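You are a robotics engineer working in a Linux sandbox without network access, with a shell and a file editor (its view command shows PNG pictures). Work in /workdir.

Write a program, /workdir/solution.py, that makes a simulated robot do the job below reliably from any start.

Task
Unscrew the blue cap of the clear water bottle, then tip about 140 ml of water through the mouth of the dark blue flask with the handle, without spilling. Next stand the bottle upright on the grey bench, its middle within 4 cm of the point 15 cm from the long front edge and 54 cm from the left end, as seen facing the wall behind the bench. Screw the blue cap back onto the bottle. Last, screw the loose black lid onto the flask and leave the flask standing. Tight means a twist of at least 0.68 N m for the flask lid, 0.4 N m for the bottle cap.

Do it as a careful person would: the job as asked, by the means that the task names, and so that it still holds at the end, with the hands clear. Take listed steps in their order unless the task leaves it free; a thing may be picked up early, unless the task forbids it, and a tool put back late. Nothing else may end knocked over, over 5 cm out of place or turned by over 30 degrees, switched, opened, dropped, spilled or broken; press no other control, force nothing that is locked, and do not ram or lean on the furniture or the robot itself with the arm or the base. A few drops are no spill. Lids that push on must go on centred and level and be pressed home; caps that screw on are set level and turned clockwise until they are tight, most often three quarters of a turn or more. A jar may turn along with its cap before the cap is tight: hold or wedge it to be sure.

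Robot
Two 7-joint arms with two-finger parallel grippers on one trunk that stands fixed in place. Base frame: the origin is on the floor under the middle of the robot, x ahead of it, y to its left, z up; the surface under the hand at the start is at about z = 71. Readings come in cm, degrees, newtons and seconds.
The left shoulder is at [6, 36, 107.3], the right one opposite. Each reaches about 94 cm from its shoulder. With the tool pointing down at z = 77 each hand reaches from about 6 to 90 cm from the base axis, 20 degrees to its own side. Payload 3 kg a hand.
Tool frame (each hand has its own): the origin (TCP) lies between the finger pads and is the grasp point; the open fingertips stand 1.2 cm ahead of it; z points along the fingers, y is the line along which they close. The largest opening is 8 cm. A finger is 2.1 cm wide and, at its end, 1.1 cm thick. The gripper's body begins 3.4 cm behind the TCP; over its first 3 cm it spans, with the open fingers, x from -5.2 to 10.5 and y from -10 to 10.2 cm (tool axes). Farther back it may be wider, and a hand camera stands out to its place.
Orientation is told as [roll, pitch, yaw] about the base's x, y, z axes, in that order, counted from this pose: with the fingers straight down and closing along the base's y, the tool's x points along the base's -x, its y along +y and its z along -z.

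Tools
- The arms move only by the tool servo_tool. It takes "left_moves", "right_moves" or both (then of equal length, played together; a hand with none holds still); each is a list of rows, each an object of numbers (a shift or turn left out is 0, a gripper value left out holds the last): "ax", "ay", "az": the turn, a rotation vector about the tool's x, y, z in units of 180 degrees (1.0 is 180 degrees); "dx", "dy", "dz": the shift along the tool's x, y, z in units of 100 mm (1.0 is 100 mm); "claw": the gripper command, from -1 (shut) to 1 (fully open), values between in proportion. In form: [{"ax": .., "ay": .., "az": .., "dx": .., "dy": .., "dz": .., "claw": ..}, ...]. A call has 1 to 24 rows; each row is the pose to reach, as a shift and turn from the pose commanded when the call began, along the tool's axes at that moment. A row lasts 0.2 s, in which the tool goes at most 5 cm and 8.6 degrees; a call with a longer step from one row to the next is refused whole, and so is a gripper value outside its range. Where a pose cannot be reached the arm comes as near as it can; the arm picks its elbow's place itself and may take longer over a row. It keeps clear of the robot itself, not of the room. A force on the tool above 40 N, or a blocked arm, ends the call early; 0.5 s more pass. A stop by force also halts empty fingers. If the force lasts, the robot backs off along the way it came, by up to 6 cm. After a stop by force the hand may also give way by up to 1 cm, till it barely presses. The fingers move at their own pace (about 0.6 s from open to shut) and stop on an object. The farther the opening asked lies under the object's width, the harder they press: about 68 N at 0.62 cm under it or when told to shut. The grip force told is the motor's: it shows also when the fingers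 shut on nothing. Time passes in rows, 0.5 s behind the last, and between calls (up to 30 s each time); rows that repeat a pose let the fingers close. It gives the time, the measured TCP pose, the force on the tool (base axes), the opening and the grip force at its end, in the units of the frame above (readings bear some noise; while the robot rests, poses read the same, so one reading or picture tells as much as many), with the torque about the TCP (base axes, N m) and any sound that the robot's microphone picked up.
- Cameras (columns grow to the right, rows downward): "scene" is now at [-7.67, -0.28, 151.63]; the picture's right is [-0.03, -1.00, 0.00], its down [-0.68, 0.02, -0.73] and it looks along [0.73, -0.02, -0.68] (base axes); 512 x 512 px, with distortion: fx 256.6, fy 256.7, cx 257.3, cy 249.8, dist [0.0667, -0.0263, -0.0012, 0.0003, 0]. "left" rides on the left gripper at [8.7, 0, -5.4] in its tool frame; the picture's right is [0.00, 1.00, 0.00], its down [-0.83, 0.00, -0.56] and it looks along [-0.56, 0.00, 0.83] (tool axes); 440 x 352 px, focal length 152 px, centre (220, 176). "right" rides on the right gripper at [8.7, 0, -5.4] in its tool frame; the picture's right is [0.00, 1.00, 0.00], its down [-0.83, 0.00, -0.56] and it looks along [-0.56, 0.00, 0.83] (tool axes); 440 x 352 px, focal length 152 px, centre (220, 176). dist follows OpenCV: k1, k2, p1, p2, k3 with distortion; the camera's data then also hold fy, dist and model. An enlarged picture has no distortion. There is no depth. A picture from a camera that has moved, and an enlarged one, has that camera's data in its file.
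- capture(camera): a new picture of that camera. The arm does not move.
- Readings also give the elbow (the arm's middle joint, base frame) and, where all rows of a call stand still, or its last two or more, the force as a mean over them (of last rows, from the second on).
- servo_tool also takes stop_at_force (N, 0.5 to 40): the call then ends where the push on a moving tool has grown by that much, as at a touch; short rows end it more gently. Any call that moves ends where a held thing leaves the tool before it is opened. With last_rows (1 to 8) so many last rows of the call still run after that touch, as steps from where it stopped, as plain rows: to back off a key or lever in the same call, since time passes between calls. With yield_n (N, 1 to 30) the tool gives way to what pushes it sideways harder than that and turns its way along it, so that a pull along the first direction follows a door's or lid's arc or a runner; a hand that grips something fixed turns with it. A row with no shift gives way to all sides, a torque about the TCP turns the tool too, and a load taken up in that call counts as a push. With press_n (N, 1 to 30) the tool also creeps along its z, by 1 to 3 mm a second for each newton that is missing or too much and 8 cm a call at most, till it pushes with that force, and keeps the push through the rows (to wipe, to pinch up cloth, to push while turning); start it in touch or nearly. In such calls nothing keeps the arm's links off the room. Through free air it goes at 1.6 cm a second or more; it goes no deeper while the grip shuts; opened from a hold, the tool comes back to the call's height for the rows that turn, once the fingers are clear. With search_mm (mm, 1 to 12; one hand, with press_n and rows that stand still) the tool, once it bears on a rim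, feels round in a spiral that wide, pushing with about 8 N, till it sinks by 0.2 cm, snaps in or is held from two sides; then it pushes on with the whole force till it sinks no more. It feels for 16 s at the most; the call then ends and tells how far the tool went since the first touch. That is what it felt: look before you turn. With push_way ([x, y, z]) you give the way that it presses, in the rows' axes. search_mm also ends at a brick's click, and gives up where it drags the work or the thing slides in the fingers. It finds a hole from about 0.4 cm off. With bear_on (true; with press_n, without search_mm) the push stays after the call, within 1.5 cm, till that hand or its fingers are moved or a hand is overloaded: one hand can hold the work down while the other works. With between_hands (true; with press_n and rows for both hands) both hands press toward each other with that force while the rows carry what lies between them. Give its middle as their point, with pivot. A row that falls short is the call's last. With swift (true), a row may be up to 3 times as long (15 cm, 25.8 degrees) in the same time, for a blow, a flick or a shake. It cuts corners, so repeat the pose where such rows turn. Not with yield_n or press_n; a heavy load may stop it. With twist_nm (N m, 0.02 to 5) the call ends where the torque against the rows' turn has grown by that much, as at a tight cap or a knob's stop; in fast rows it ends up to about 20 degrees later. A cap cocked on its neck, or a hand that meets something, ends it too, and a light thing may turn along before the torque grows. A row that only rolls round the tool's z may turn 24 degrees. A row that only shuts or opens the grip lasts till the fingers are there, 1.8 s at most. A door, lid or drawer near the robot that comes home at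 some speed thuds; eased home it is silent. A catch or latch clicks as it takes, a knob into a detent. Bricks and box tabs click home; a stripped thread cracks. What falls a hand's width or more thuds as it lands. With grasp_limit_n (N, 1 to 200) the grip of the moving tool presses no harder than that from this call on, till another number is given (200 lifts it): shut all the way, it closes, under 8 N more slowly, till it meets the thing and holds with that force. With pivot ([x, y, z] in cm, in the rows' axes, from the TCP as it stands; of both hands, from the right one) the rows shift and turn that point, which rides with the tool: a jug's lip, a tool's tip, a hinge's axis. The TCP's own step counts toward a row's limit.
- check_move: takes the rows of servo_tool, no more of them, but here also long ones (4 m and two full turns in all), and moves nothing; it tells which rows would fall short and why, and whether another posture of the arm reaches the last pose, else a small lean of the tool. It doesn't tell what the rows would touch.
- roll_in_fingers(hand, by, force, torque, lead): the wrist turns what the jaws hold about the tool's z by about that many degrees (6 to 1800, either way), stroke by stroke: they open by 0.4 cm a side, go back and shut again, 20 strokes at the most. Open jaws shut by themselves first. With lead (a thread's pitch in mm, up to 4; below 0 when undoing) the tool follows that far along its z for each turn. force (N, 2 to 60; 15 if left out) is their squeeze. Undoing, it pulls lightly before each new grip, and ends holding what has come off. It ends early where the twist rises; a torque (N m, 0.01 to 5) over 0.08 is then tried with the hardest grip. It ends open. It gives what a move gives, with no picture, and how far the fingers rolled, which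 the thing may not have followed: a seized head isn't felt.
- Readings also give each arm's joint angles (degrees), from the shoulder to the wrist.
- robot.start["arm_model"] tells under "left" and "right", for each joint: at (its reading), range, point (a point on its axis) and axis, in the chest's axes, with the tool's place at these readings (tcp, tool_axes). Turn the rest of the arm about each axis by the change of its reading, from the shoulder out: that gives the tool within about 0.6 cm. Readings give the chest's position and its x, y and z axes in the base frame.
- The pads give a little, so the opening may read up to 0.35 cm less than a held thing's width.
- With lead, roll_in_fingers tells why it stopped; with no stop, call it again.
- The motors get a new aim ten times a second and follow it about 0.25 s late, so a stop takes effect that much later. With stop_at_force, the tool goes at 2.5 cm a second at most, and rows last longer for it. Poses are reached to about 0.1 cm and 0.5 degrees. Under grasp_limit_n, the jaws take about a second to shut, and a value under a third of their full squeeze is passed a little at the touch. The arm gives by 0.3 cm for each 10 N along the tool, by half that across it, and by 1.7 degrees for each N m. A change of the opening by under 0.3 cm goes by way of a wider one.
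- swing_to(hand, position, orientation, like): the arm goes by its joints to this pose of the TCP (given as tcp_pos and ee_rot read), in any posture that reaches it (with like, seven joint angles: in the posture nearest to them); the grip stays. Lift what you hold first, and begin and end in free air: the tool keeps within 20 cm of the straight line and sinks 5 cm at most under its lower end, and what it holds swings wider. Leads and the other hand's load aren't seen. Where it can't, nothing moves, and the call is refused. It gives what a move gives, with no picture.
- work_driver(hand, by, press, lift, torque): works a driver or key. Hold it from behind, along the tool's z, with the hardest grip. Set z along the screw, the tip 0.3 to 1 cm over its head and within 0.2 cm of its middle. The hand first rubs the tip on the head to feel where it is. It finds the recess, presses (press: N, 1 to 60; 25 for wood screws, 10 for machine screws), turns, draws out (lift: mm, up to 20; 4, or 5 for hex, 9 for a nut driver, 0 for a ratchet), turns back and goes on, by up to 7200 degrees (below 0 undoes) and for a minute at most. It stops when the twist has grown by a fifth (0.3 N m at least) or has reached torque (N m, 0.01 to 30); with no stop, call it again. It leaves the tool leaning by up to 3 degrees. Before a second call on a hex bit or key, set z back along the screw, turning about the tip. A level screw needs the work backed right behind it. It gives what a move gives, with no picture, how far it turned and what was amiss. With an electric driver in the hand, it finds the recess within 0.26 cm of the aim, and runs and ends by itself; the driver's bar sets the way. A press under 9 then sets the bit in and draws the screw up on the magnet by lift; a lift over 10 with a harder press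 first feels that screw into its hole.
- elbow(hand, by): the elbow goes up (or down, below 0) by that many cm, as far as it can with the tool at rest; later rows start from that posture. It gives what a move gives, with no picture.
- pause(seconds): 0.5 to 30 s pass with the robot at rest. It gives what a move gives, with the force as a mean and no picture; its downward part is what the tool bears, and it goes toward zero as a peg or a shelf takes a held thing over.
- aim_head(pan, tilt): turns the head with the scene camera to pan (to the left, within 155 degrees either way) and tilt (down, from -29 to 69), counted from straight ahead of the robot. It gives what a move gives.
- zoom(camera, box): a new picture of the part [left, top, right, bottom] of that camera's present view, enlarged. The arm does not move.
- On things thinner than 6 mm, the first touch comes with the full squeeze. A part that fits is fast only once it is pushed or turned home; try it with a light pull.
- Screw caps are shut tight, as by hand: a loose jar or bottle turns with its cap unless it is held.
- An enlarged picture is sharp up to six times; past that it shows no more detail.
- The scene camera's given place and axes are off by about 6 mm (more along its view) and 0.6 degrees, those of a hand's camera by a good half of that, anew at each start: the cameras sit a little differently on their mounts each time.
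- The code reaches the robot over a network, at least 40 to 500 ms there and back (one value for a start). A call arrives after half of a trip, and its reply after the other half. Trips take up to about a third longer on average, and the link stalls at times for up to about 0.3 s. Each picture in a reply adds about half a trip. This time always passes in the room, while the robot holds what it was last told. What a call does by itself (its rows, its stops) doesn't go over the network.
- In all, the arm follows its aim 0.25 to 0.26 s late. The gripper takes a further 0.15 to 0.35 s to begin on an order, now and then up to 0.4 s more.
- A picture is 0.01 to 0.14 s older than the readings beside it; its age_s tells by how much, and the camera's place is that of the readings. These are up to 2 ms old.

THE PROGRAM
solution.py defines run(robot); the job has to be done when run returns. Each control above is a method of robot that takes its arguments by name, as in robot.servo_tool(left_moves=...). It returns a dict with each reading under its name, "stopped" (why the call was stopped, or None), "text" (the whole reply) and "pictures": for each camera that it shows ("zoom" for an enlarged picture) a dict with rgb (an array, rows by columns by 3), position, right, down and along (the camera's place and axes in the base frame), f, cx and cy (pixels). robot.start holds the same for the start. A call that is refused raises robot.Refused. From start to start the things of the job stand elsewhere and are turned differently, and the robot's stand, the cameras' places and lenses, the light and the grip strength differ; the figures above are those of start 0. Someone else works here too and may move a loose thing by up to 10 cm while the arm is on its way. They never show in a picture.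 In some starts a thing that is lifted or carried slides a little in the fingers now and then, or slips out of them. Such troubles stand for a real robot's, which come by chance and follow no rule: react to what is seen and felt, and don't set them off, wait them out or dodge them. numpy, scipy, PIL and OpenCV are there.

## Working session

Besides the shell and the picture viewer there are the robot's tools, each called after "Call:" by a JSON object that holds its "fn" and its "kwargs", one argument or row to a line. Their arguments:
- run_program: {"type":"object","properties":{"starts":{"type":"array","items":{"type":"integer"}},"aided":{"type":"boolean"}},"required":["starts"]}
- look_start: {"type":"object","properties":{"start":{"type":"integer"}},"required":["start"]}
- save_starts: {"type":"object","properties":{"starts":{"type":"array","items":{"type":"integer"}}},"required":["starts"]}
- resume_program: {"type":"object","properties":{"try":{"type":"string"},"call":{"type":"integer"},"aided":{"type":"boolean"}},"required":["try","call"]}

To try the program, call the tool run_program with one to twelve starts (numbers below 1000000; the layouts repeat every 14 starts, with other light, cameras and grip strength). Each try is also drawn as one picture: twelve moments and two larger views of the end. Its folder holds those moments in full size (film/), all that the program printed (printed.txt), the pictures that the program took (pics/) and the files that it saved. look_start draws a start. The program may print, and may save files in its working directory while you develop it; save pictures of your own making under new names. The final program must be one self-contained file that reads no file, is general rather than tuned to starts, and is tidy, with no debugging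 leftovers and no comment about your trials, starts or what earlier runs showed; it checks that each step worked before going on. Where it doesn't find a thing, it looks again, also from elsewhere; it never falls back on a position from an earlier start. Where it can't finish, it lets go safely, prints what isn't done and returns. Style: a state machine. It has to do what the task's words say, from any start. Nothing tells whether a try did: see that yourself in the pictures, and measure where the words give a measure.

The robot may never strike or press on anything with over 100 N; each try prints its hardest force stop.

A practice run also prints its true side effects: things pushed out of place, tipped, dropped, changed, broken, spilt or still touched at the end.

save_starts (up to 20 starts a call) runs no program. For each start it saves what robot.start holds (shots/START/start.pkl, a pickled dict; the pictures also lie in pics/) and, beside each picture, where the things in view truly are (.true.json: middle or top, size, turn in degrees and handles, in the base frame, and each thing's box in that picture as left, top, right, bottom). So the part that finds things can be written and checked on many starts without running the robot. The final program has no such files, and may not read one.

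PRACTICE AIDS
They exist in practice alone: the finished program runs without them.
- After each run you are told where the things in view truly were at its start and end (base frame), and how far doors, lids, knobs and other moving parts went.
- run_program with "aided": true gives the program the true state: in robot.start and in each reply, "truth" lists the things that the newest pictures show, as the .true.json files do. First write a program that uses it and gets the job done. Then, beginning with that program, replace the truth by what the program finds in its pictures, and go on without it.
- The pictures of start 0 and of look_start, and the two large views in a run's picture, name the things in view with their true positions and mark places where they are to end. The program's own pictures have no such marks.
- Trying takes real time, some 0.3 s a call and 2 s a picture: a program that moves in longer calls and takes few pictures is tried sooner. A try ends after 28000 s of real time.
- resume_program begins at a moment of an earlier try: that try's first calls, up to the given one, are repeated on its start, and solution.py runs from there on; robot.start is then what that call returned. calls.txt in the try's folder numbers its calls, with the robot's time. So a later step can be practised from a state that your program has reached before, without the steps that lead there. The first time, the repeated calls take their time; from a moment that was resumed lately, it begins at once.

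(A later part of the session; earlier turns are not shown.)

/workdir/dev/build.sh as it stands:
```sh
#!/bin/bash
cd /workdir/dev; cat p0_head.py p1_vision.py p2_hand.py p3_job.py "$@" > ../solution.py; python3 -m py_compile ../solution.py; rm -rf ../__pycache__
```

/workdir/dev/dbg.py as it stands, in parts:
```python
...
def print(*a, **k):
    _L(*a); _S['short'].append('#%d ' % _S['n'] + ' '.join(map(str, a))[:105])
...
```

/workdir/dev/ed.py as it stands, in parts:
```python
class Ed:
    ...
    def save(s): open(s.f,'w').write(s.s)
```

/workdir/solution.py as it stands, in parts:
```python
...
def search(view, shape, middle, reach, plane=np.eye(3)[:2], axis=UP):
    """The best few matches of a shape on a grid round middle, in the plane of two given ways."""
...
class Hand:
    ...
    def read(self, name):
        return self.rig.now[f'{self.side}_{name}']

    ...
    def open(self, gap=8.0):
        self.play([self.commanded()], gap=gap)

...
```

Call:
{"fn": "resume_program", "kwargs": {
  "try": "030_start608",
  "call": 224
}}

```text
start 608: the program ran to its end; ended at 534 s after 0 calls; force stops 1, the hardest at 40 N; side effects: flask is still touched; flask/cap is still touched; picture: runs/031_start608/film.png
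truly, at the start (base frame, cm): water bottle middle [60.1, 20.2, 82.5], turned 142.0 degrees; flask middle [61.9, -1.8, 79.5], turned 117.0 degrees; bench front top [55.0, 4.0, 71.0], turned -90.0 degrees; bottle cap middle [60.1, 20.2, 93.6], turned 142.0 degrees; flask lid middle [54.0, -17.9, 72.8], turned -90.0 degrees; marker cap middle [70.0, -28.9, 72.0], turned 179.0 degrees
truly, at the end (base frame, cm): water bottle middle [57.1, 20.3, 82.5], turned 141.0 degrees; flask middle [48.7, -2.6, 79.5], turned -96.0 degrees; bench front top [55.0, 4.0, 71.0], turned -90.0 degrees; flask lid middle [49.0, -0.7, 90.1], turned -19.0 degrees; bottle cap middle [57.1, 20.3, 93.7], turned -117.0 degrees; mobile phone middle [75.3, 20.0, 71.5], turned -20.0 degrees; marker cap middle [70.0, -28.9, 72.0], turned 179.0 degrees; right front corner flap middle [85.2, -1.8, 74.0], turned to 0.0 degrees (shut 0.0, open 90.0); front wall middle [85.0, 8.2, 74.0], turned to 0.0 degrees (shut 0.0, open 90.0); left front corner flap middle [85.0, 18.2, 74.2], turned to 3.6 degrees (shut 0.0, open 90.0); black marker pen middle [69.8, -33.9, 71.9], turned 180.0 degrees
truly, parts that move: right front corner flap turns from 0 (shut) to 90 (open) degrees: 0 at the start, 0 to 0 on the way, 0 at the end; front wall turns from 0 (shut) to 90 (open) degrees: 0 at the start, 0 to 0 on the way, 0 at the end; right side wall turns from 0 (shut) to 90 (open) degrees: 0 at the start, 0 to 0 on the way, 0 at the end; left front corner flap turns from 0 (shut) to 90 (open) degrees: 3.6 at the start, 3.6 to 3.6 on the way, 3.6 at the end; left side wall turns from 0 (shut) to 90 (open) degrees: 2.5 at the start, 2.5 to 2.5 on the way, 2.5 at the end; left front corner flap turns from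 0 (shut) to 90 (open) degrees: 3.6 at the start, 3.6 to 3.6 on the way, 3.6 at the end; left side wall turns from 0 (shut) to 90 (open) degrees: 2.2 at the start, 2.2 to 2.2 on the way, 2.2 at the end; front wall turns from 0 (shut) to 90 (open) degrees: 0 at the start, 0 to 0 on the way, 0 at the end
time_s: 533.9
left_tcp_pos: [48.9, -0.41, 83.57]
left_ee_rot: [8.8, -89.8, -69.0]
left_ft_force: [5.7, 0.7, 0.4]
left_ft_torque: [0.21, 0.26, -0.1]
left_finger_gap: 6.54
left_grip_force: 58.5
right_tcp_pos: [48.77, -0.72, 89.79]
right_ee_rot: [-0.2, 0.2, 2.1]
right_ft_force: [-9.6, -3.2, 7.9]
right_ft_torque: [-0.94, 0.28, 0.05]
right_finger_gap: 6.83
right_grip_force: 60.8
stops so far: 1, the hardest at 40 N
```

```bash
cd /workdir; head -c 300 solution.py; echo; cp solution.py dev/probe.py; cp dev/final_v6.txt solution.py; md5sum solution.py runs/030_start608/solution.py; ls runs | tail -3; grep -h "screw_lid>screw_down R.*pres" runs/02[267]_*/log.txt | sed 's/.*\] y\(-\?[0-9]*\) l\([0-9.]*\) F\(\[[^]]*\]\).*/\1 \3/' | tr '\n' ' ' | cut -c1-2500
```

```text
def run(robot):
    for l in robot.start['text'].split('\n'):
        if not any(k in l for k in ('chest', 'joint', 'elbow', 'head pan')):
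            print(l[:260])

8c4059a1a54f6d42a057ca1332150430  solution.py
8c4059a1a54f6d42a057ca1332150430  runs/030_start608/solution.py
030_start610
030_start611
031_start608
-49 [-1.2,-0.2,5.3] -28 [0.0,0.5,0.0] -47 [-0.1,-1.9,4.4] -27 [1.9,0.3,-0.4] -54 [-4.0,-0.3,8.3] -32 [1.0,-0.8,0.4] -51 [-2.6,-2.2,4.6] -32 [0.0,0.5,-0.6] -51 [-1.8,0.7,5.2] -30 [0.3,2.5,-0.3] -53 [-3.5,3.4,4.5] -33 [0.8,0.7,-0.5] -57 [-3.3,0.0,4.3] -38 [1.1,1.5,0.9] -58 [-2.1,2.0,5.2] -41 [2.2,0.3,0.6] -50 [-0.3,2.4,6.4] -29 [0.6,1.1,-0.3] -51 [-2.5,-0.6,6.4] -30 [-0.5,0.1,0.0] -44 [0.7,-1.3,5.8] -23 [2.0,0.1,0.7] -61 [-1.5,-2.1,5.4] -40 [0.5,0.1,-0.1] -54 [-2.3,0.6,6.5] -33 [0.1,-0.6,-0.6] -50 [3.1,-1.5,7.0] -29 [-1.0,-1.0,2.0] -50 [1.3,-4.9,4.1] -29 [0.3,-0.2,-0.4] -54 [-0.6,-1.3,6.2] -33 [1.2,0.3,-0.4] -58 [-1.9,-1.3,4.6] -37 [0.3,0.1,0.2] -58 [-2.2,-1.0,5.8] -37 [-0.2,0.6,0.6] -51 [-2.3,-1.4,5.1] -30 [-0.8,-0.1,-0.1] -51 [1.1,-0.3,4.4] -30 [1.0,0.7,0.9] -43 [-0.9,-5.0,6.9] -21 [-0.2,-0.8,1.3] -61 [-1.8,0.4,4.8] -41 [-0.3,0.0,-0.2] -50 [1.1,-0.6,3.8] -31 [0.1,-1.0,-0.7] -60 [-1.5,-1.9,5.1] -38 [0.0,0.7,0.1] -51 [-3.4,2.6,6.2] -30 [-0.2,0.6,0.5] -50 [-0.5,-3.1,5.5] -28 [1.0,1.1,0.5] -50 [-2.4,-3.5,6.7] -29 [-0.9,1.0,1.4] 
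```

```bash
cd /workdir; cat > dev/probe2.py <<'E'


# ======== probe (development only)
_run = run
def run(robot):
    if robot.start['time_s'] < 1:
        return _run(robot)
    print(robot.start.get('stopped'))
    for l in robot.start['text'].split('\n'):
        if not any(k in l for k in ('chest', 'head pan')):
            print(l[:260])
E
dev/build.sh probe2.py; grep -A3 "^$" runs/031_start608/calls.txt | head; tail -3 runs/031_start608/calls.txt; sed -n '213,233p' runs/030_start608/calls.txt | tr '\n' ';'
```

```text
222 526.8 s servo_tool
223 528.9 s servo_tool
224 533.9 s servo_tool
213 515.1 s servo_tool;214 516.7 s servo_tool;215 518.6 s servo_tool;216 520.1 s servo_tool;217 522.3 s servo_tool;218 527.1 s servo_tool;219 529.1 s servo_tool;220 530.7 s servo_tool;221 533.5 s servo_tool;222 535.1 s servo_tool;223 537.2 s servo_tool;224 541.6 s servo_tool;225 542.8 s servo_tool;226 544.1 s servo_tool;227 546.1 s servo_tool;228 547.3 s servo_tool;229 548.5 s servo_tool;230 549.8 s servo_tool;231 552.1 s servo_tool;232 554.0 s servo_tool;233 554.5 s zoom;
```

Call:
{"fn": "resume_program", "kwargs": {
  "try": "030_start608",
  "call": 223
}}

```text
start 608: the program ran to its end; ended at 529 s after 0 calls; force stops 1, the hardest at 40 N; side effects: flask is still touched; flask/cap is still touched; picture: runs/032_start608/film.png
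truly, at the start (base frame, cm): water bottle middle [60.1, 20.2, 82.5], turned 142.0 degrees; flask middle [61.9, -1.8, 79.5], turned 117.0 degrees; bench front top [55.0, 4.0, 71.0], turned -90.0 degrees; bottle cap middle [60.1, 20.2, 93.6], turned 142.0 degrees; flask lid middle [54.0, -17.9, 72.8], turned -90.0 degrees; marker cap middle [70.0, -28.9, 72.0], turned 179.0 degrees
truly, at the end (base frame, cm): water bottle middle [57.1, 20.3, 82.5], turned 141.0 degrees; flask middle [48.5, -2.6, 79.5], turned -96.0 degrees; bench front top [55.0, 4.0, 71.0], turned -90.0 degrees; flask lid middle [48.9, -0.7, 90.3], turned 161.0 degrees; bottle cap middle [57.1, 20.3, 93.7], turned -117.0 degrees; mobile phone middle [75.3, 20.0, 71.5], turned -20.0 degrees; marker cap middle [70.0, -28.9, 72.0], turned 179.0 degrees; right front corner flap middle [85.2, -1.8, 74.0], turned to 0.0 degrees (shut 0.0, open 90.0); front wall middle [85.0, 8.2, 74.0], turned to 0.0 degrees (shut 0.0, open 90.0); left front corner flap middle [85.0, 18.2, 74.2], turned to 3.6 degrees (shut 0.0, open 90.0); black marker pen middle [69.8, -33.9, 71.9], turned 180.0 degrees
truly, parts that move: right front corner flap turns from 0 (shut) to 90 (open) degrees: 0 at the start, 0 to 0 on the way, 0 at the end; front wall turns from 0 (shut) to 90 (open) degrees: 0 at the start, 0 to 0 on the way, 0 at the end; right side wall turns from 0 (shut) to 90 (open) degrees: 0 at the start, 0 to 0 on the way, 0 at the end; left front corner flap turns from 0 (shut) to 90 (open) degrees: 3.6 at the start, 3.6 to 3.6 on the way, 3.6 at the end; left side wall turns from 0 (shut) to 90 (open) degrees: 2.5 at the start, 2.5 to 2.5 on the way, 2.5 at the end; left front corner flap turns from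 0 (shut) to 90 (open) degrees: 3.6 at the start, 3.6 to 3.6 on the way, 3.6 at the end; left side wall turns from 0 (shut) to 90 (open) degrees: 2.2 at the start, 2.2 to 2.2 on the way, 2.2 at the end; front wall turns from 0 (shut) to 90 (open) degrees: 0 at the start, 0 to 0 on the way, 0 at the end
None
time_s: 528.9
left_tcp_pos: [48.65, -0.43, 83.53]
left_ee_rot: [145.4, -89.5, 154.5]
left_ft_force: [-1.9, 1.4, 0.8]
left_mean force: [-1.02, 0.78, 0.87]
left_ft_torque: [-0.08, 0.02, 0.02]
left_finger_gap: 6.56
left_grip_force: 58.1
left_joint angles: [9.2, 35.2, 18.5, 139.0, 144.2, 78.4, -184.7]
left_elbow: [29.84, 29.27, 128.55]
right_tcp_pos: [49.08, -0.64, 89.97]
right_ee_rot: [-0.9, 0.5, -178.2]
right_ft_force: [1.9, -1.0, 0.4]
right_mean force: [0.56, -0.98, 0.13]
right_ft_torque: [-0.01, -0.32, -0.01]
right_finger_gap: 6.87
right_grip_force: 60.6
right_joint angles: [21.4, 16.2, 17.8, 126.3, -7.4, 37.6, -137.4]
right_elbow: [20.65, -27.42, 135.35]
right joints allow a turn about the tool's z of: [270.0, -100.0]
stops so far: 1, the hardest at 40 N
```

```bash
cd /workdir; cp dev/final_v6.txt solution.py; python3 - <<'E'
import re,numpy as np
def load(f):
    L=[l.split() for l in open(f) if re.match(r'\d+ [\d.]+ s',l)]
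    return np.array([float(l[1]) for l in L]),[l[3] for l in L]
a,k=load('runs/030_start608/calls.txt'); b,_=load('runs/031_start608/calls.txt')
da,db=np.diff(a,prepend=0),np.diff(b,prepend=0)
print([(i+1,k[i][:4],k[i-1][:4],round(float(da[i]),1),round(float(db[i]),1)) for i in range(len(b)) if abs(da[i]-db[i])>0.25 and (k[i-1]!='zoom' or db[i]>da[i])])
print(' '.join('%d:%.1f/%.1f'%(i+1,da[i],db[i]) for i in range(207,len(b))))
c,k2=load('runs/026_start510/calls.txt'); dc=np.diff(c,prepend=0)
print(' '.join('%d:%s%.1f'%(i+1,k[i][0],da[i]) for i in range(0,135)))
print(' '.join('%d:%s%.1f'%(i+1,k2[i][0],dc[i]) for i in range(0,130)))
E
```

```text
[(9, 'serv', 'serv', 1.6, 1.3), (17, 'zoom', 'serv', 0.5, 0.2), (23, 'zoom', 'serv', 0.5, 0.2), (28, 'serv', 'serv', 1.7, 1.4), (37, 'paus', 'serv', 2.6, 2.3), (40, 'serv', 'paus', 2.2, 1.9), (46, 'serv', 'paus', 2.2, 1.9), (63, 'zoom', 'serv', 0.5, 0.2), (71, 'serv', 'serv', 5.6, 5.3), (72, 'serv', 'serv', 1.4, 2.1), (76, 'serv', 'serv', 1.6, 2.2), (79, 'serv', 'serv', 2.0, 1.6), (88, 'zoom', 'serv', 0.5, 0.2), (100, 'zoom', 'serv', 0.6, 0.3), (105, 'paus', 'serv', 4.0, 3.7), (109, 'zoom', 'paus', 0.5, 0.2), (117, 'serv', 'paus', 2.4, 2.1), (127, 'serv', 'serv', 2.0, 2.4), (151, 'serv', 'serv', 1.4, 2.0), (153, 'serv', 'serv', 1.9, 1.5), (158, 'serv', 'serv', 1.8, 1.5), (196, 'serv', 'serv', 2.4, 2.1), (213, 'serv', 'serv', 2.6, 3.6), (218, 'serv', 'serv', 4.8, 4.0), (224, 'serv', 'serv', 4.4, 5.0)]
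208:0.5/0.5 209:2.7/2.7 210:2.7/2.5 211:0.5/0.5 212:2.7/2.6 213:2.6/3.6 214:1.6/1.5 215:1.9/1.9 216:1.5/1.6 217:2.2/2.1 218:4.8/4.0 219:2.0/2.0 220:1.6/1.6 221:2.8/2.9 222:1.6/1.4 223:2.1/2.1 224:4.4/5.0
1:s2.4 2:s2.5 3:a1.6 4:c0.4 5:z0.8 6:z1.1 7:z2.7 8:s2.2 9:s1.6 10:z0.5 11:s1.9 12:s1.6 13:s2.6 14:z0.6 15:z0.8 16:s2.3 17:z0.5 18:s4.5 19:z0.6 20:s4.1 21:z0.5 22:s4.1 23:z0.5 24:z0.8 25:z0.7 26:z1.0 27:s6.2 28:s1.7 29:z0.4 30:s4.0 31:z0.5 32:s2.7 33:s2.2 34:s1.6 35:p2.5 36:s2.2 37:p2.6 38:s2.1 39:p2.5 40:s2.2 41:p2.5 42:s2.3 43:p2.5 44:s2.2 45:p2.5 46:s2.2 47:p2.5 48:s2.4 49:s1.5 50:s2.0 51:z0.5 52:s2.8 53:z0.4 54:s5.2 55:z0.5 56:s3.3 57:z0.5 58:s3.7 59:z0.5 60:s3.4 61:z0.5 62:s2.5 63:z0.5 64:s2.6 65:s5.4 66:z0.4 67:s3.2 68:z0.5 69:s2.5 70:s2.1 71:s5.6 72:s1.4 73:s1.7 74:s2.7 75:s1.6 76:s1.6 77:s2.0 78:s2.5 79:s2.0 80:s2.8 81:s2.6 82:s3.3 83:s1.6 84:s2.0 85:z0.5 86:s2.5 87:s3.4 88:z0.5 89:s2.0 90:s2.6 91:p30.9 92:z0.5 93:s4.2 94:z0.4 95:z1.1 96:s2.6 97:z0.7 98:z0.9 99:s2.7 100:z0.6 101:s5.0 102:p4.0 103:z0.5 104:s4.7 105:p4.0 106:z0.5 107:s4.6 108:p13.0 109:z0.5 110:s4.5 111:p13.0 112:z0.5 113:s4.5 114:p13.0 115:s2.3 116:p21.1 117:s2.4 118:z0.5 119:s4.4 120:s2.7 121:s1.8 122:s2.9 123:s1.6 124:s3.4 125:z0.4 126:s2.0 127:s2.0 128:z0.5 129:s2.1 130:s2.2 131:z0.5 132:s3.5 133:z0.5 134:z0.8 135:s1.8
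1:s1.6 2:s2.3 3:a1.2 4:c0.0 5:z0.1 6:z0.5 7:z2.0 8:s1.6 9:s1.2 10:z0.0 11:s1.2 12:s1.2 13:s2.1 14:z0.1 15:z0.2 16:s1.7 17:z0.0 18:s3.9 19:z0.0 20:s3.5 21:z0.1 22:s3.5 23:z0.0 24:z0.2 25:z0.1 26:z0.4 27:s5.8 28:s1.1 29:z0.0 30:s3.3 31:z0.1 32:s2.1 33:s1.5 34:s1.2 35:s4.7 36:s1.9 37:s1.1 38:s1.6 39:z0.0 40:s2.1 41:z0.0 42:s4.5 43:z0.1 44:s2.4 45:z0.1 46:s2.9 47:z0.0 48:s2.7 49:z0.0 50:s1.9 51:z0.0 52:s1.7 53:s5.0 54:z0.1 55:s2.5 56:z0.1 57:s1.9 58:s1.6 59:s5.2 60:s0.9 61:s1.2 62:s2.3 63:s1.2 64:s1.6 65:s1.7 66:s2.2 67:s1.3 68:s2.4 69:s2.1 70:s2.8 71:s1.1 72:s1.5 73:z0.1 74:s1.8 75:s3.0 76:z0.0 77:s1.3 78:s2.3 79:p30.5 80:z0.1 81:s3.3 82:z0.0 83:z0.3 84:s1.7 85:z0.0 86:z0.2 87:s2.4 88:z0.1 89:s4.4 90:p3.5 91:z0.0 92:s4.2 93:p12.5 94:z0.1 95:s3.9 96:p12.6 97:z0.0 98:s3.9 99:p12.5 100:z0.0 101:s3.9 102:p12.5 103:z0.0 104:s4.0 105:p12.5 106:z0.1 107:s3.9 108:p12.5 109:z0.0 110:s3.8 111:p12.6 112:s2.1 113:p20.6 114:s1.9 115:z0.1 116:s3.5 117:s2.3 118:s1.4 119:s2.2 120:s1.1 121:s3.1 122:z0.0 123:s1.3 124:s2.1 125:z0.1 126:s1.4 127:s1.7 128:z0.0 129:s2.9 130:z0.0
```

```bash
cd /workdir; dev/build.sh dbg.py
```

```text
(no output)
```

Call:
{"fn": "run_program", "kwargs": {
  "starts": [608],
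  "aided": true
}}

```text
start 608: the program ran to its end; ended at 632 s after 255 calls; force stops 1, the hardest at 40 N; side effects: none; picture: runs/033_start608/film.png
truly, at the start (base frame, cm): water bottle middle [60.1, 20.2, 82.5], turned 142.0 degrees; flask middle [61.9, -1.8, 79.5], turned 117.0 degrees; bench front top [55.0, 4.0, 71.0], turned -90.0 degrees; bottle cap middle [60.1, 20.2, 93.6], turned 142.0 degrees; flask lid middle [54.0, -17.9, 72.8], turned -90.0 degrees; marker cap middle [70.0, -28.9, 72.0], turned 179.0 degrees
truly, at the end (base frame, cm): water bottle middle [57.1, 20.4, 82.5], turned 141.0 degrees; flask middle [48.9, -2.7, 79.5], turned -91.0 degrees; bench front top [55.0, 4.0, 71.0], turned -90.0 degrees; bottle cap middle [57.1, 20.4, 93.7], turned -118.0 degrees; flask lid middle [48.9, -0.6, 89.9], turned -75.0 degrees
truly, parts that move: right front corner flap tab turns from 0 (shut) to 60 (open) degrees: 0.1 at the start, 0.1 to 0.1 on the way, 0.1 at the end; right front corner flap turns from 0 (shut) to 90 (open) degrees: 0 at the start, 0 to 0 on the way, 0 at the end; right front corner flap turns from 0 (shut) to 90 (open) degrees: 0 at the start, 0 to 0 on the way, 0 at the end; front wall turns from 0 (shut) to 90 (open) degrees: 0 at the start, 0 to 0 on the way, 0 at the end; front wall turns from 0 (shut) to 90 (open) degrees: 0 at the start, 0 to 0 on the way, 0 at the end; right side wall turns from 0 (shut) to 90 (open) degrees: 0 at the start, 0 to 0 on the way, 0 at the end; left front corner flap turns from 0 (shut) to 90 (open) degrees: 3.6 at the start, 3.6 to 3.6 on the way, 3.6 at the end; right side wall front tab turns from 0 (shut) to 60 (open) degrees: 0.1 at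 the start, 0.1 to 0.1 on the way, 0.1 at the end
#122 Poured about 150 ml.
#176 screwed cap True T ['0.62 '] off [0.14,0.13,0.09]
#244 screwed lid True T ['0.96 '] off [0.01,0.14,-0.05]
#255 All steps are done.
sim 632 real 958
```

```bash
cd /workdir; cp dev/final_v6.txt solution.py; f=$(ls -d runs/*_start608 | tail -1)/log.txt; echo $f; grep -n "STOP [a-z0-9]\|passed" $f | cut -c1-260; python3 - $f <<'E'
import re,sys,numpy as np
for l in open(sys.argv[1]):
    m=re.search(r' F(\[.*?\])',l)
    if m and np.linalg.norm(eval(m[1]))>7: print(l[:150].rstrip())
E
grep "set_lid\|screw_lid\|see lid" $f | tail -26 | cut -c1-135
```

```text
runs/033_start608/log.txt
219:219 t555 set_lid>set_on R12 stop=4 [48.92,-0.61,90.56] y129 l1.0 F[-1.1,1.8,-0.4] T-0.06 g6.82/61 STOP row 8 (right hand): the force on the tool passed its limit at 40 N (the readings are from after the stop); the commanded pose is now the measured one
220 t557 set_lid>set_on R1  [48.92,-0.61,90.68] y129 l1.0 F[-0.19,0.46,-0.31] T-0.03 g8.02/0 
221 t559 screw_lid L1 gras=200.0 [48.83,-0.46,83.55] az-60 t179.7 F[0.01,-0.16,0.05] T-0.03 g6.51/58 
222 t560 screw_lid>grip_anew R3  [48.89,-0.72,90.47] y130 l0.2 F[0.4,0.4,-0.8] T0.00 g8.02/0 
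223 t562 screw_lid>grip_anew R1 gras=200.0 [48.91,-0.68,90.50] y130 l0.1 F[0.49,0.79,0.01] T0.00 g6.83/61 
224 t567 screw_lid>screw_down R19 pres=6 twis=0.2 [48.96,-0.66,90.29] y-51 l0.5 F[0.3,0.0,4.9] T0.02 g6.83/61 
225 t569 screw_lid>grip_anew R1  [48.89,-0.70,90.02] y-51 l0.0 F[0.33,-0.15,1.96] T0.01 g7.99/0 
226 t570 screw_lid>grip_anew R3  [48.90,-0.70,90.03] y-51 l0.0 F[-0.2,-0.4,0.0] T-0.05 g7.99/0 
227 t574 screw_lid>grip_anew R10  [48.89,-0.69,90.03] y129 l0.6 F[0.3,0.1,0.3] T0.01 g7.99/0 
228 t575 screw_lid>grip_anew R3  [48.88,-0.71,90.16] y130 l0.2 F[-0.6,-0.2,0.8] T0.01 g7.99/0 
229 t577 screw_lid>grip_anew R1 gras=200.0 [48.93,-0.68,90.19] y129 l0.2 F[0.74,0.49,-0.18] T0.00 g6.82/61 
230 t582 screw_lid>screw_down R19 pres=6 twis=0.2 [48.94,-0.70,89.97] y-42 l0.4 F[0.4,0.5,-0.2] T-0.44 g6.82/60 STOP19
231 t584 screw_lid>screw_down R1  [48.91,-0.71,89.97] y-44 l0.4 F[-0.4,-0.2,0.2] T0.48 g6.82/61 
232 t585 screw_lid>screw_down R1  [48.96,-0.72,89.97] y-47 l0.4 F[-1.8,0.3,-0.4] T0.59 g6.82/61 
233 t586 screw_lid>screw_down R1  [48.94,-0.74,89.97] y-50 l0.5 F[-1.6,0.5,-0.2] T0.70 g6.82/61 
234 t588 screw_lid>grip_anew R1  [48.99,-0.73,90.02] y-52 l0.6 F[-0.16,-0.07,-0.56] T0.00 g8.00/0 
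235 t590 screw_lid>grip_anew R3  [48.88,-0.69,90.13] y-52 l0.1 F[0.5,-1.0,-0.3] T0.01 g8.00/0 
236 t593 screw_lid>grip_anew R10  [48.97,-0.69,90.05] y130 l0.2 F[-0.3,0.0,0.6] T0.01 g8.00/0 
237 t595 screw_lid>grip_anew R3  [48.89,-0.73,90.03] y129 l0.2 F[-0.3,0.3,0.0] T0.00 g8.00/0 
238 t597 screw_lid>grip_anew R1 gras=200.0 [48.87,-0.64,90.06] y129 l0.2 F[-0.16,-0.07,0.19] T0.01 g6.83/61 
239 t598 screw_lid>screw_down R1  [48.86,-0.65,90.06] y128 l0.2 F[-1.3,-0.5,0.9] T0.51 g6.83/61 
240 t599 screw_lid>screw_down R1  [48.85,-0.65,90.06] y125 l0.2 F[-0.6,-0.6,0.9] T0.90 g6.83/60 
241 t601 screw_lid>screw_down R1  [48.84,-0.64,90.05] y124 l0.2 F[-0.2,0.1,-0.2] T0.96 g6.83/60 
242 t602 screw_lid>screw_down R1  [48.84,-0.64,90.05] y122 l0.2 F[-0.02,-0.03,0.03] T0.00 g7.97/0 
243 t604 screw_lid>screw_down R4  [48.93,-0.74,97.11] y122 l0.2 F[1.2,0.4,-0.2] T0.00 g7.97/0 
   244 z63 see lid [48.93,-0.55,88.09] s0.88 a0.0 yaw -75.0 tilt 0 ERR [0.03,0.05,-0.01]
   252 z64 see lid [49.02,-0.58,88.16] s0.88 a0.0 yaw -75.0 tilt 0 ERR [0.12,0.02,0.06]
```

```bash
cd /workdir; f=runs/033_start608/log.txt; grep -A1 mount_error $f | head -2 | cut -c1-200; awk '$1>=188 && $1<=220' $f | cut -c1-175; echo; grep -h "set_lid>set_on.*STOP" runs/02[267]_*/log.txt | sed 's/.*stop=4 //' | cut -c1-90 | awk '{print $1,$3,$4,$7}' | tr '\n' ';' | cut -c1-1700
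```

```text
   mount_error (array([ 0.14, -0.16, -0.37, -0.  ,  0.  ,  0.  ]), array([62.85, -3.58, 88.05]), 0.9781855197839787)
22 t42 move_flask>hover R14  [63.88,-5.32,104.10] y119 l0.2 F[-0.2,0.6,-0.3] T-0.02 g8.00/0 
188 t494 hold_flask L14  [54.02,46.12,107.93] az-60 t90.2 F[0.4,0.1,0.5] T0.01 g7.99/0 
189 t498 hold_flask>reach_in L14  [45.96,4.56,108.16] az-60 t179.8 F[0.1,0.0,-0.3] T0.00 g7.99/0 
   190 z53 see flask [48.94,-0.74,88.01] s1.00 a0.0 yaw -95.0 tilt 0 ERR [0.06,-0.03,0.01]
191 t501 hold_flask>reach_in L8  [43.44,8.78,83.43] az-60 t179.6 F[0.0,0.0,0.0] T0.05 g7.99/0 
   192 z54 see flask [48.94,-0.73,87.99] s1.00 a0.0 yaw -95.0 tilt 0 ERR [0.06,-0.02,-0.01]
193 t505 hold_flask>reach_in L5 stop=8 [46.18,4.14,83.50] az-60 t179.8 F[0.1,-0.9,0.2] T-0.01 g7.99/0 
   194 z55 see flask [48.94,-0.73,87.99] s1.00 a0.0 yaw -95.0 tilt 0 ERR [0.05,-0.02,-0.01]
195 t509 hold_flask>reach_in L5 stop=8 [48.77,-0.55,83.53] az-60 t179.8 F[0.3,-1.4,-0.2] T-0.02 g7.99/0 
   196 z56 see flask [48.95,-0.73,88.01] s1.00 a0.0 yaw -95.0 tilt 0 ERR [0.06,-0.03,0.01]
197 t513 hold_flask>reach_in L1 gras=12.0 [48.76,-0.55,83.55] az-60 t179.8 F[0.03,-0.01,-0.03] T-0.01 g6.60/13 
198 t514 take_lid>hover R4  [48.77,-0.71,99.46] y129 l0.1 F[-0.1,-0.2,-0.4] T0.00 g8.03/0 
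199 t516 take_lid>hover R3  [48.86,-0.75,97.00] y129 l0.1 F[0.3,0.2,-0.6] T0.02 g8.03/0 
   200 z57 see flask [48.92,-0.69,88.04] s1.00 a0.0 yaw -95.0 tilt 0 ERR [0.03,0.01,0.04]
201 t518 take_lid>hover R3  [48.93,-0.57,99.49] y129 l0.1 F[1.3,0.0,-0.4] T0.01 g8.03/0 
202 t521 take_lid>hover R7  [52.92,-19.33,99.39] y112 l0.1 F[-0.2,-0.5,-0.2] T-0.01 g8.03/0 
   203 z58 see lid [54.03,-18.00,71.04] s0.88 a0.0 yaw -90.0 tilt 0 ERR [0.03,-0.10,0.04]
204 t523 take_lid>pick_up R1  [52.92,-19.28,99.38] y112 l0.1 F[0.03,-0.03,0.22] T-0.01 g8.03/0 
205 t525 take_lid>hover R3  [54.05,-18.05,99.51] y111 l0.3 F[-0.3,-0.2,-0.8] T0.01 g8.03/0 
206 t527 take_lid>hover R6  [54.11,-18.03,84.97] y111 l0.2 F[0.6,-0.2,0.8] T-0.02 g8.03/0 
   207 z59 see lid [54.04,-17.92,71.07] s0.86 a0.0 yaw -90.0 tilt 0 ERR [0.04,-0.02,0.07]
208 t532 take_lid>reach_down R6 stop=8 [54.14,-17.98,77.50] y111 l0.4 F[0.2,0.4,0.4] T0.00 g8.03/0 
   209 z60 see lid [54.05,-17.84,71.08] s0.85 a0.0 yaw -90.0 tilt 0 ERR [0.05,0.06,0.08]
210 t536 take_lid>reach_down R5 stop=8 [54.14,-17.81,73.02] y111 l0.3 F[0.8,-0.8,-0.8] T-0.01 g8.03/0 
211 t538 take_lid>reach_down R1 gras=60.0 [54.14,-17.81,73.04] y111 l0.3 F[-0.05,0.05,0.14] T-0.02 g6.82/61 
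212 t540 set_lid>set_on R7  [54.11,-17.80,92.82] y111 l0.3 F[0.3,-0.1,-0.6] T0.02 g6.81/61 
213 t543 set_lid>set_on R6  [48.91,-0.53,92.86] y129 l0.1 F[0.6,0.4,-0.9] T-0.02 g6.81/61 
   214 z61 see lid [48.94,-0.47,90.91] s0.64 a1.0 yaw -72.0 tilt 0 ERR [-0.07,0.15,0.01] inright [-0.03,-0.07,1.95]
215 t546 set_lid>set_on R3  [48.98,-0.67,92.87] y130 l0.3 F[-0.3,0.4,-0.6] T0.02 g6.81/61 
216 t549 set_lid>set_on R9 stop=4 [48.99,-0.65,91.64] y130 l0.3 F[-0.3,-0.2,-0.9] T0.02 g6.81/61 
   217 z62 see lid [49.05,-0.56,89.61] s0.62 a0.8 yaw -71.0 tilt 0 ERR [-0.06,0.14,0.01] inright [-0.03,-0.10,2.03]
218 t553 set_lid>set_on R3  [49.00,-0.64,91.66] y130 l0.4 F[-0.3,-0.2,0.2] T0.01 g6.81/61 
219 t555 set_lid>set_on R12 stop=4 [48.92,-0.61,90.56] y129 l1.0 F[-1.1,1.8,-0.4] T-0.06 g6.82/61 STOP row 8 (right hand): the force on the tool passed its limit at 40 N (the 
220 t557 set_lid>set_on R1  [48.92,-0.61,90.68] y129 l1.0 F[-0.19,0.46,-0.31] T-0.03 g8.02/0 

[53.20,4.33,90.25] l0.3 F[0.6,0.4,-0.6] STOP10;[48.80,3.43,91.01] l0.1 F[0.6,-0.5,0.9] STOP10;[54.27,-0.51,90.50] l0.1 F[-0.3,-0.3,0.4] STOP10;[48.48,-1.42,90.79] l0.1 F[0.0,1.6,-1.2] STOP9;[48.08,-1.19,90.45] l0.3 F[-0.6,1.8,-0.3] STOP10;[53.59,-1.16,90.47] l0.5 F[0.7,-0.7,0.6] STOP8;[53.62,-5.42,90.44] l0.2 F[-0.9,-0.2,0.5] STOP9;[53.27,-6.09,90.15] l0.4 F[0.3,0.3,1.0] STOP8;[48.23,-1.18,90.35] l0.4 F[-1.4,0.4,-0.3] STOP9;[48.64,-1.15,90.43] l0.2 F[0.4,0.5,-0.2] STOP10;[44.48,3.40,90.44] l0.4 F[0.0,-0.7,0.1] STOP9;[68.63,-1.51,90.22] l0.1 F[0.0,-0.7,0.4] STOP11;[53.57,-1.05,90.31] l0.5 F[-0.6,-0.6,0.8] STOP10;[48.15,-1.27,90.49] l0.6 F[-0.8,2.5,-2.5] STOP8;[48.07,-0.75,90.45] l0.0 F[-1.2,0.7,0.6] STOP10;[53.72,-1.23,90.32] l0.4 F[0.3,0.5,0.3] STOP9;[53.79,-5.91,90.43] l0.4 F[0.0,-0.6,-0.6] STOP10;[54.03,-6.30,90.50] l0.6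 F[-0.3,0.0,-0.9] STOP10;[48.60,-1.45,90.32] l0.0 F[-0.9,-0.3,1.0] STOP9;[48.96,-0.62,90.32] l0.2 F[-0.4,-0.3,0.4] STOP10;[43.77,4.43,90.57] l0.2 F[-1.0,-0.5,0.0] STOP9;[68.39,-1.66,90.45] l0.2 F[-1.2,-0.1,0.2] STOP10;[48.72,-0.64,90.54] l0.3 F[-0.5,-0.3,-0.6] STOP10;[68.52,0.79,90.18] l0.3 F[-0.4,0.4,0.5] STOP11;[49.12,-1.51,90.42] l0.4 F[-0.3,-0.5,0.2] STOP9;[48.07,-1.20,90.45] l0.3 F[-0.9,1.5,0.3] STOP9;[48.56,-0.96,90.74] l0.4 F[-0.3,0.1,-0.8] STOP9;
```

```bash
cd /workdir; cp dev/final_v6.txt solution.py; md5sum solution.py runs/030_start600/solution.py runs/030_start611/solution.py; python3 -c "import ast;ast.parse(open('solution.py').read())"; grep -c -i "development\|truth\|pickle\|_S\[" solution.py; python3 - <<'E'
from PIL import Image, ImageDraw
out=Image.new('RGB',(1280,840))
for k in range(12):
    im=Image.open(f'runs/030_start{600+k}/film.png').convert('RGB').crop((200,715,440,872)).resize((427,210*280//210),Image.LANCZOS) if False else Image.open(f'runs/030_start{600+k}/film.png').convert('RGB').crop((230,715,420,881)).resize((320,280),Image.LANCZOS)
    ImageDraw.Draw(im).text((4,4),str(600+k),fill=(255,0,0)); out.paste(im,(k%4*320,k//4*280))
out.save('/tmp/ends.png')
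E
```

```text
8c4059a1a54f6d42a057ca1332150430  solution.py
8c4059a1a54f6d42a057ca1332150430  runs/030_start600/solution.py
8c4059a1a54f6d42a057ca1332150430  runs/030_start611/solution.py
0
```

View /tmp/ends.png

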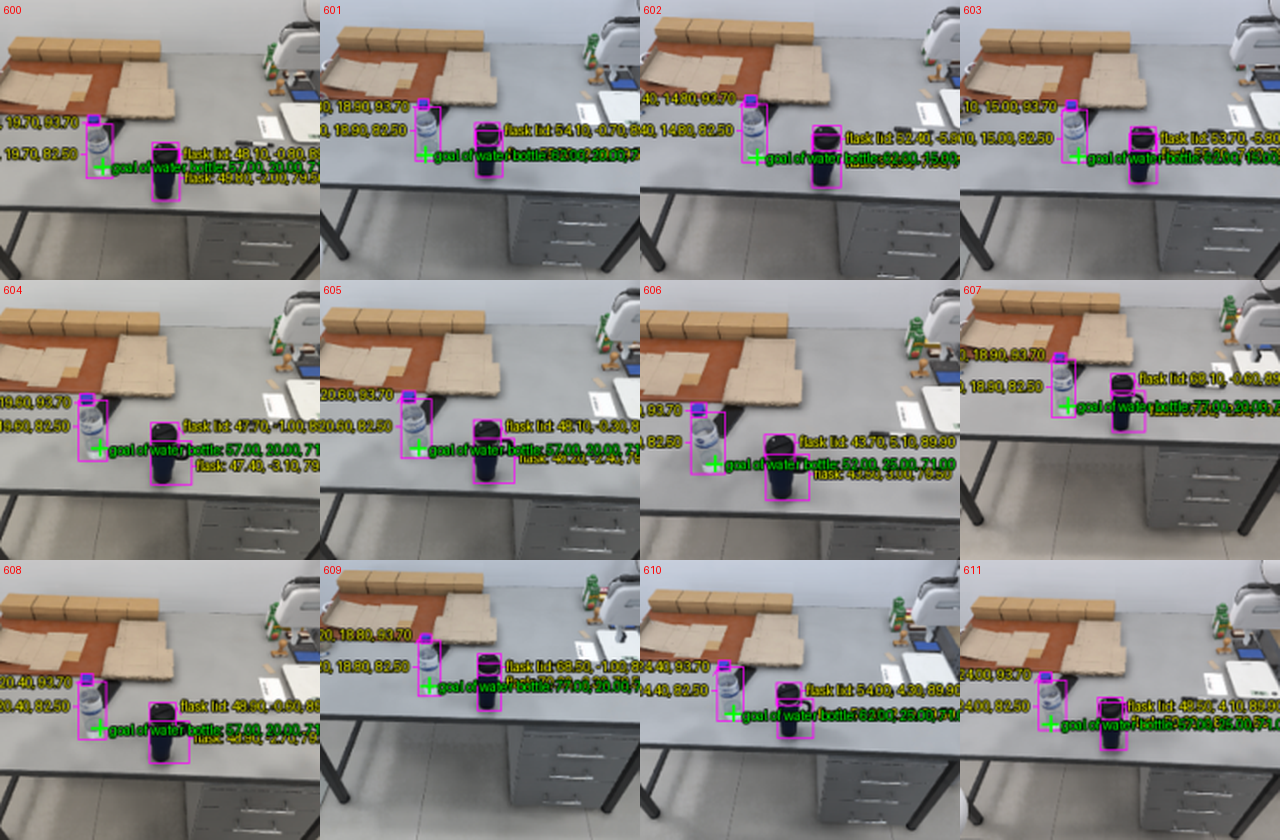

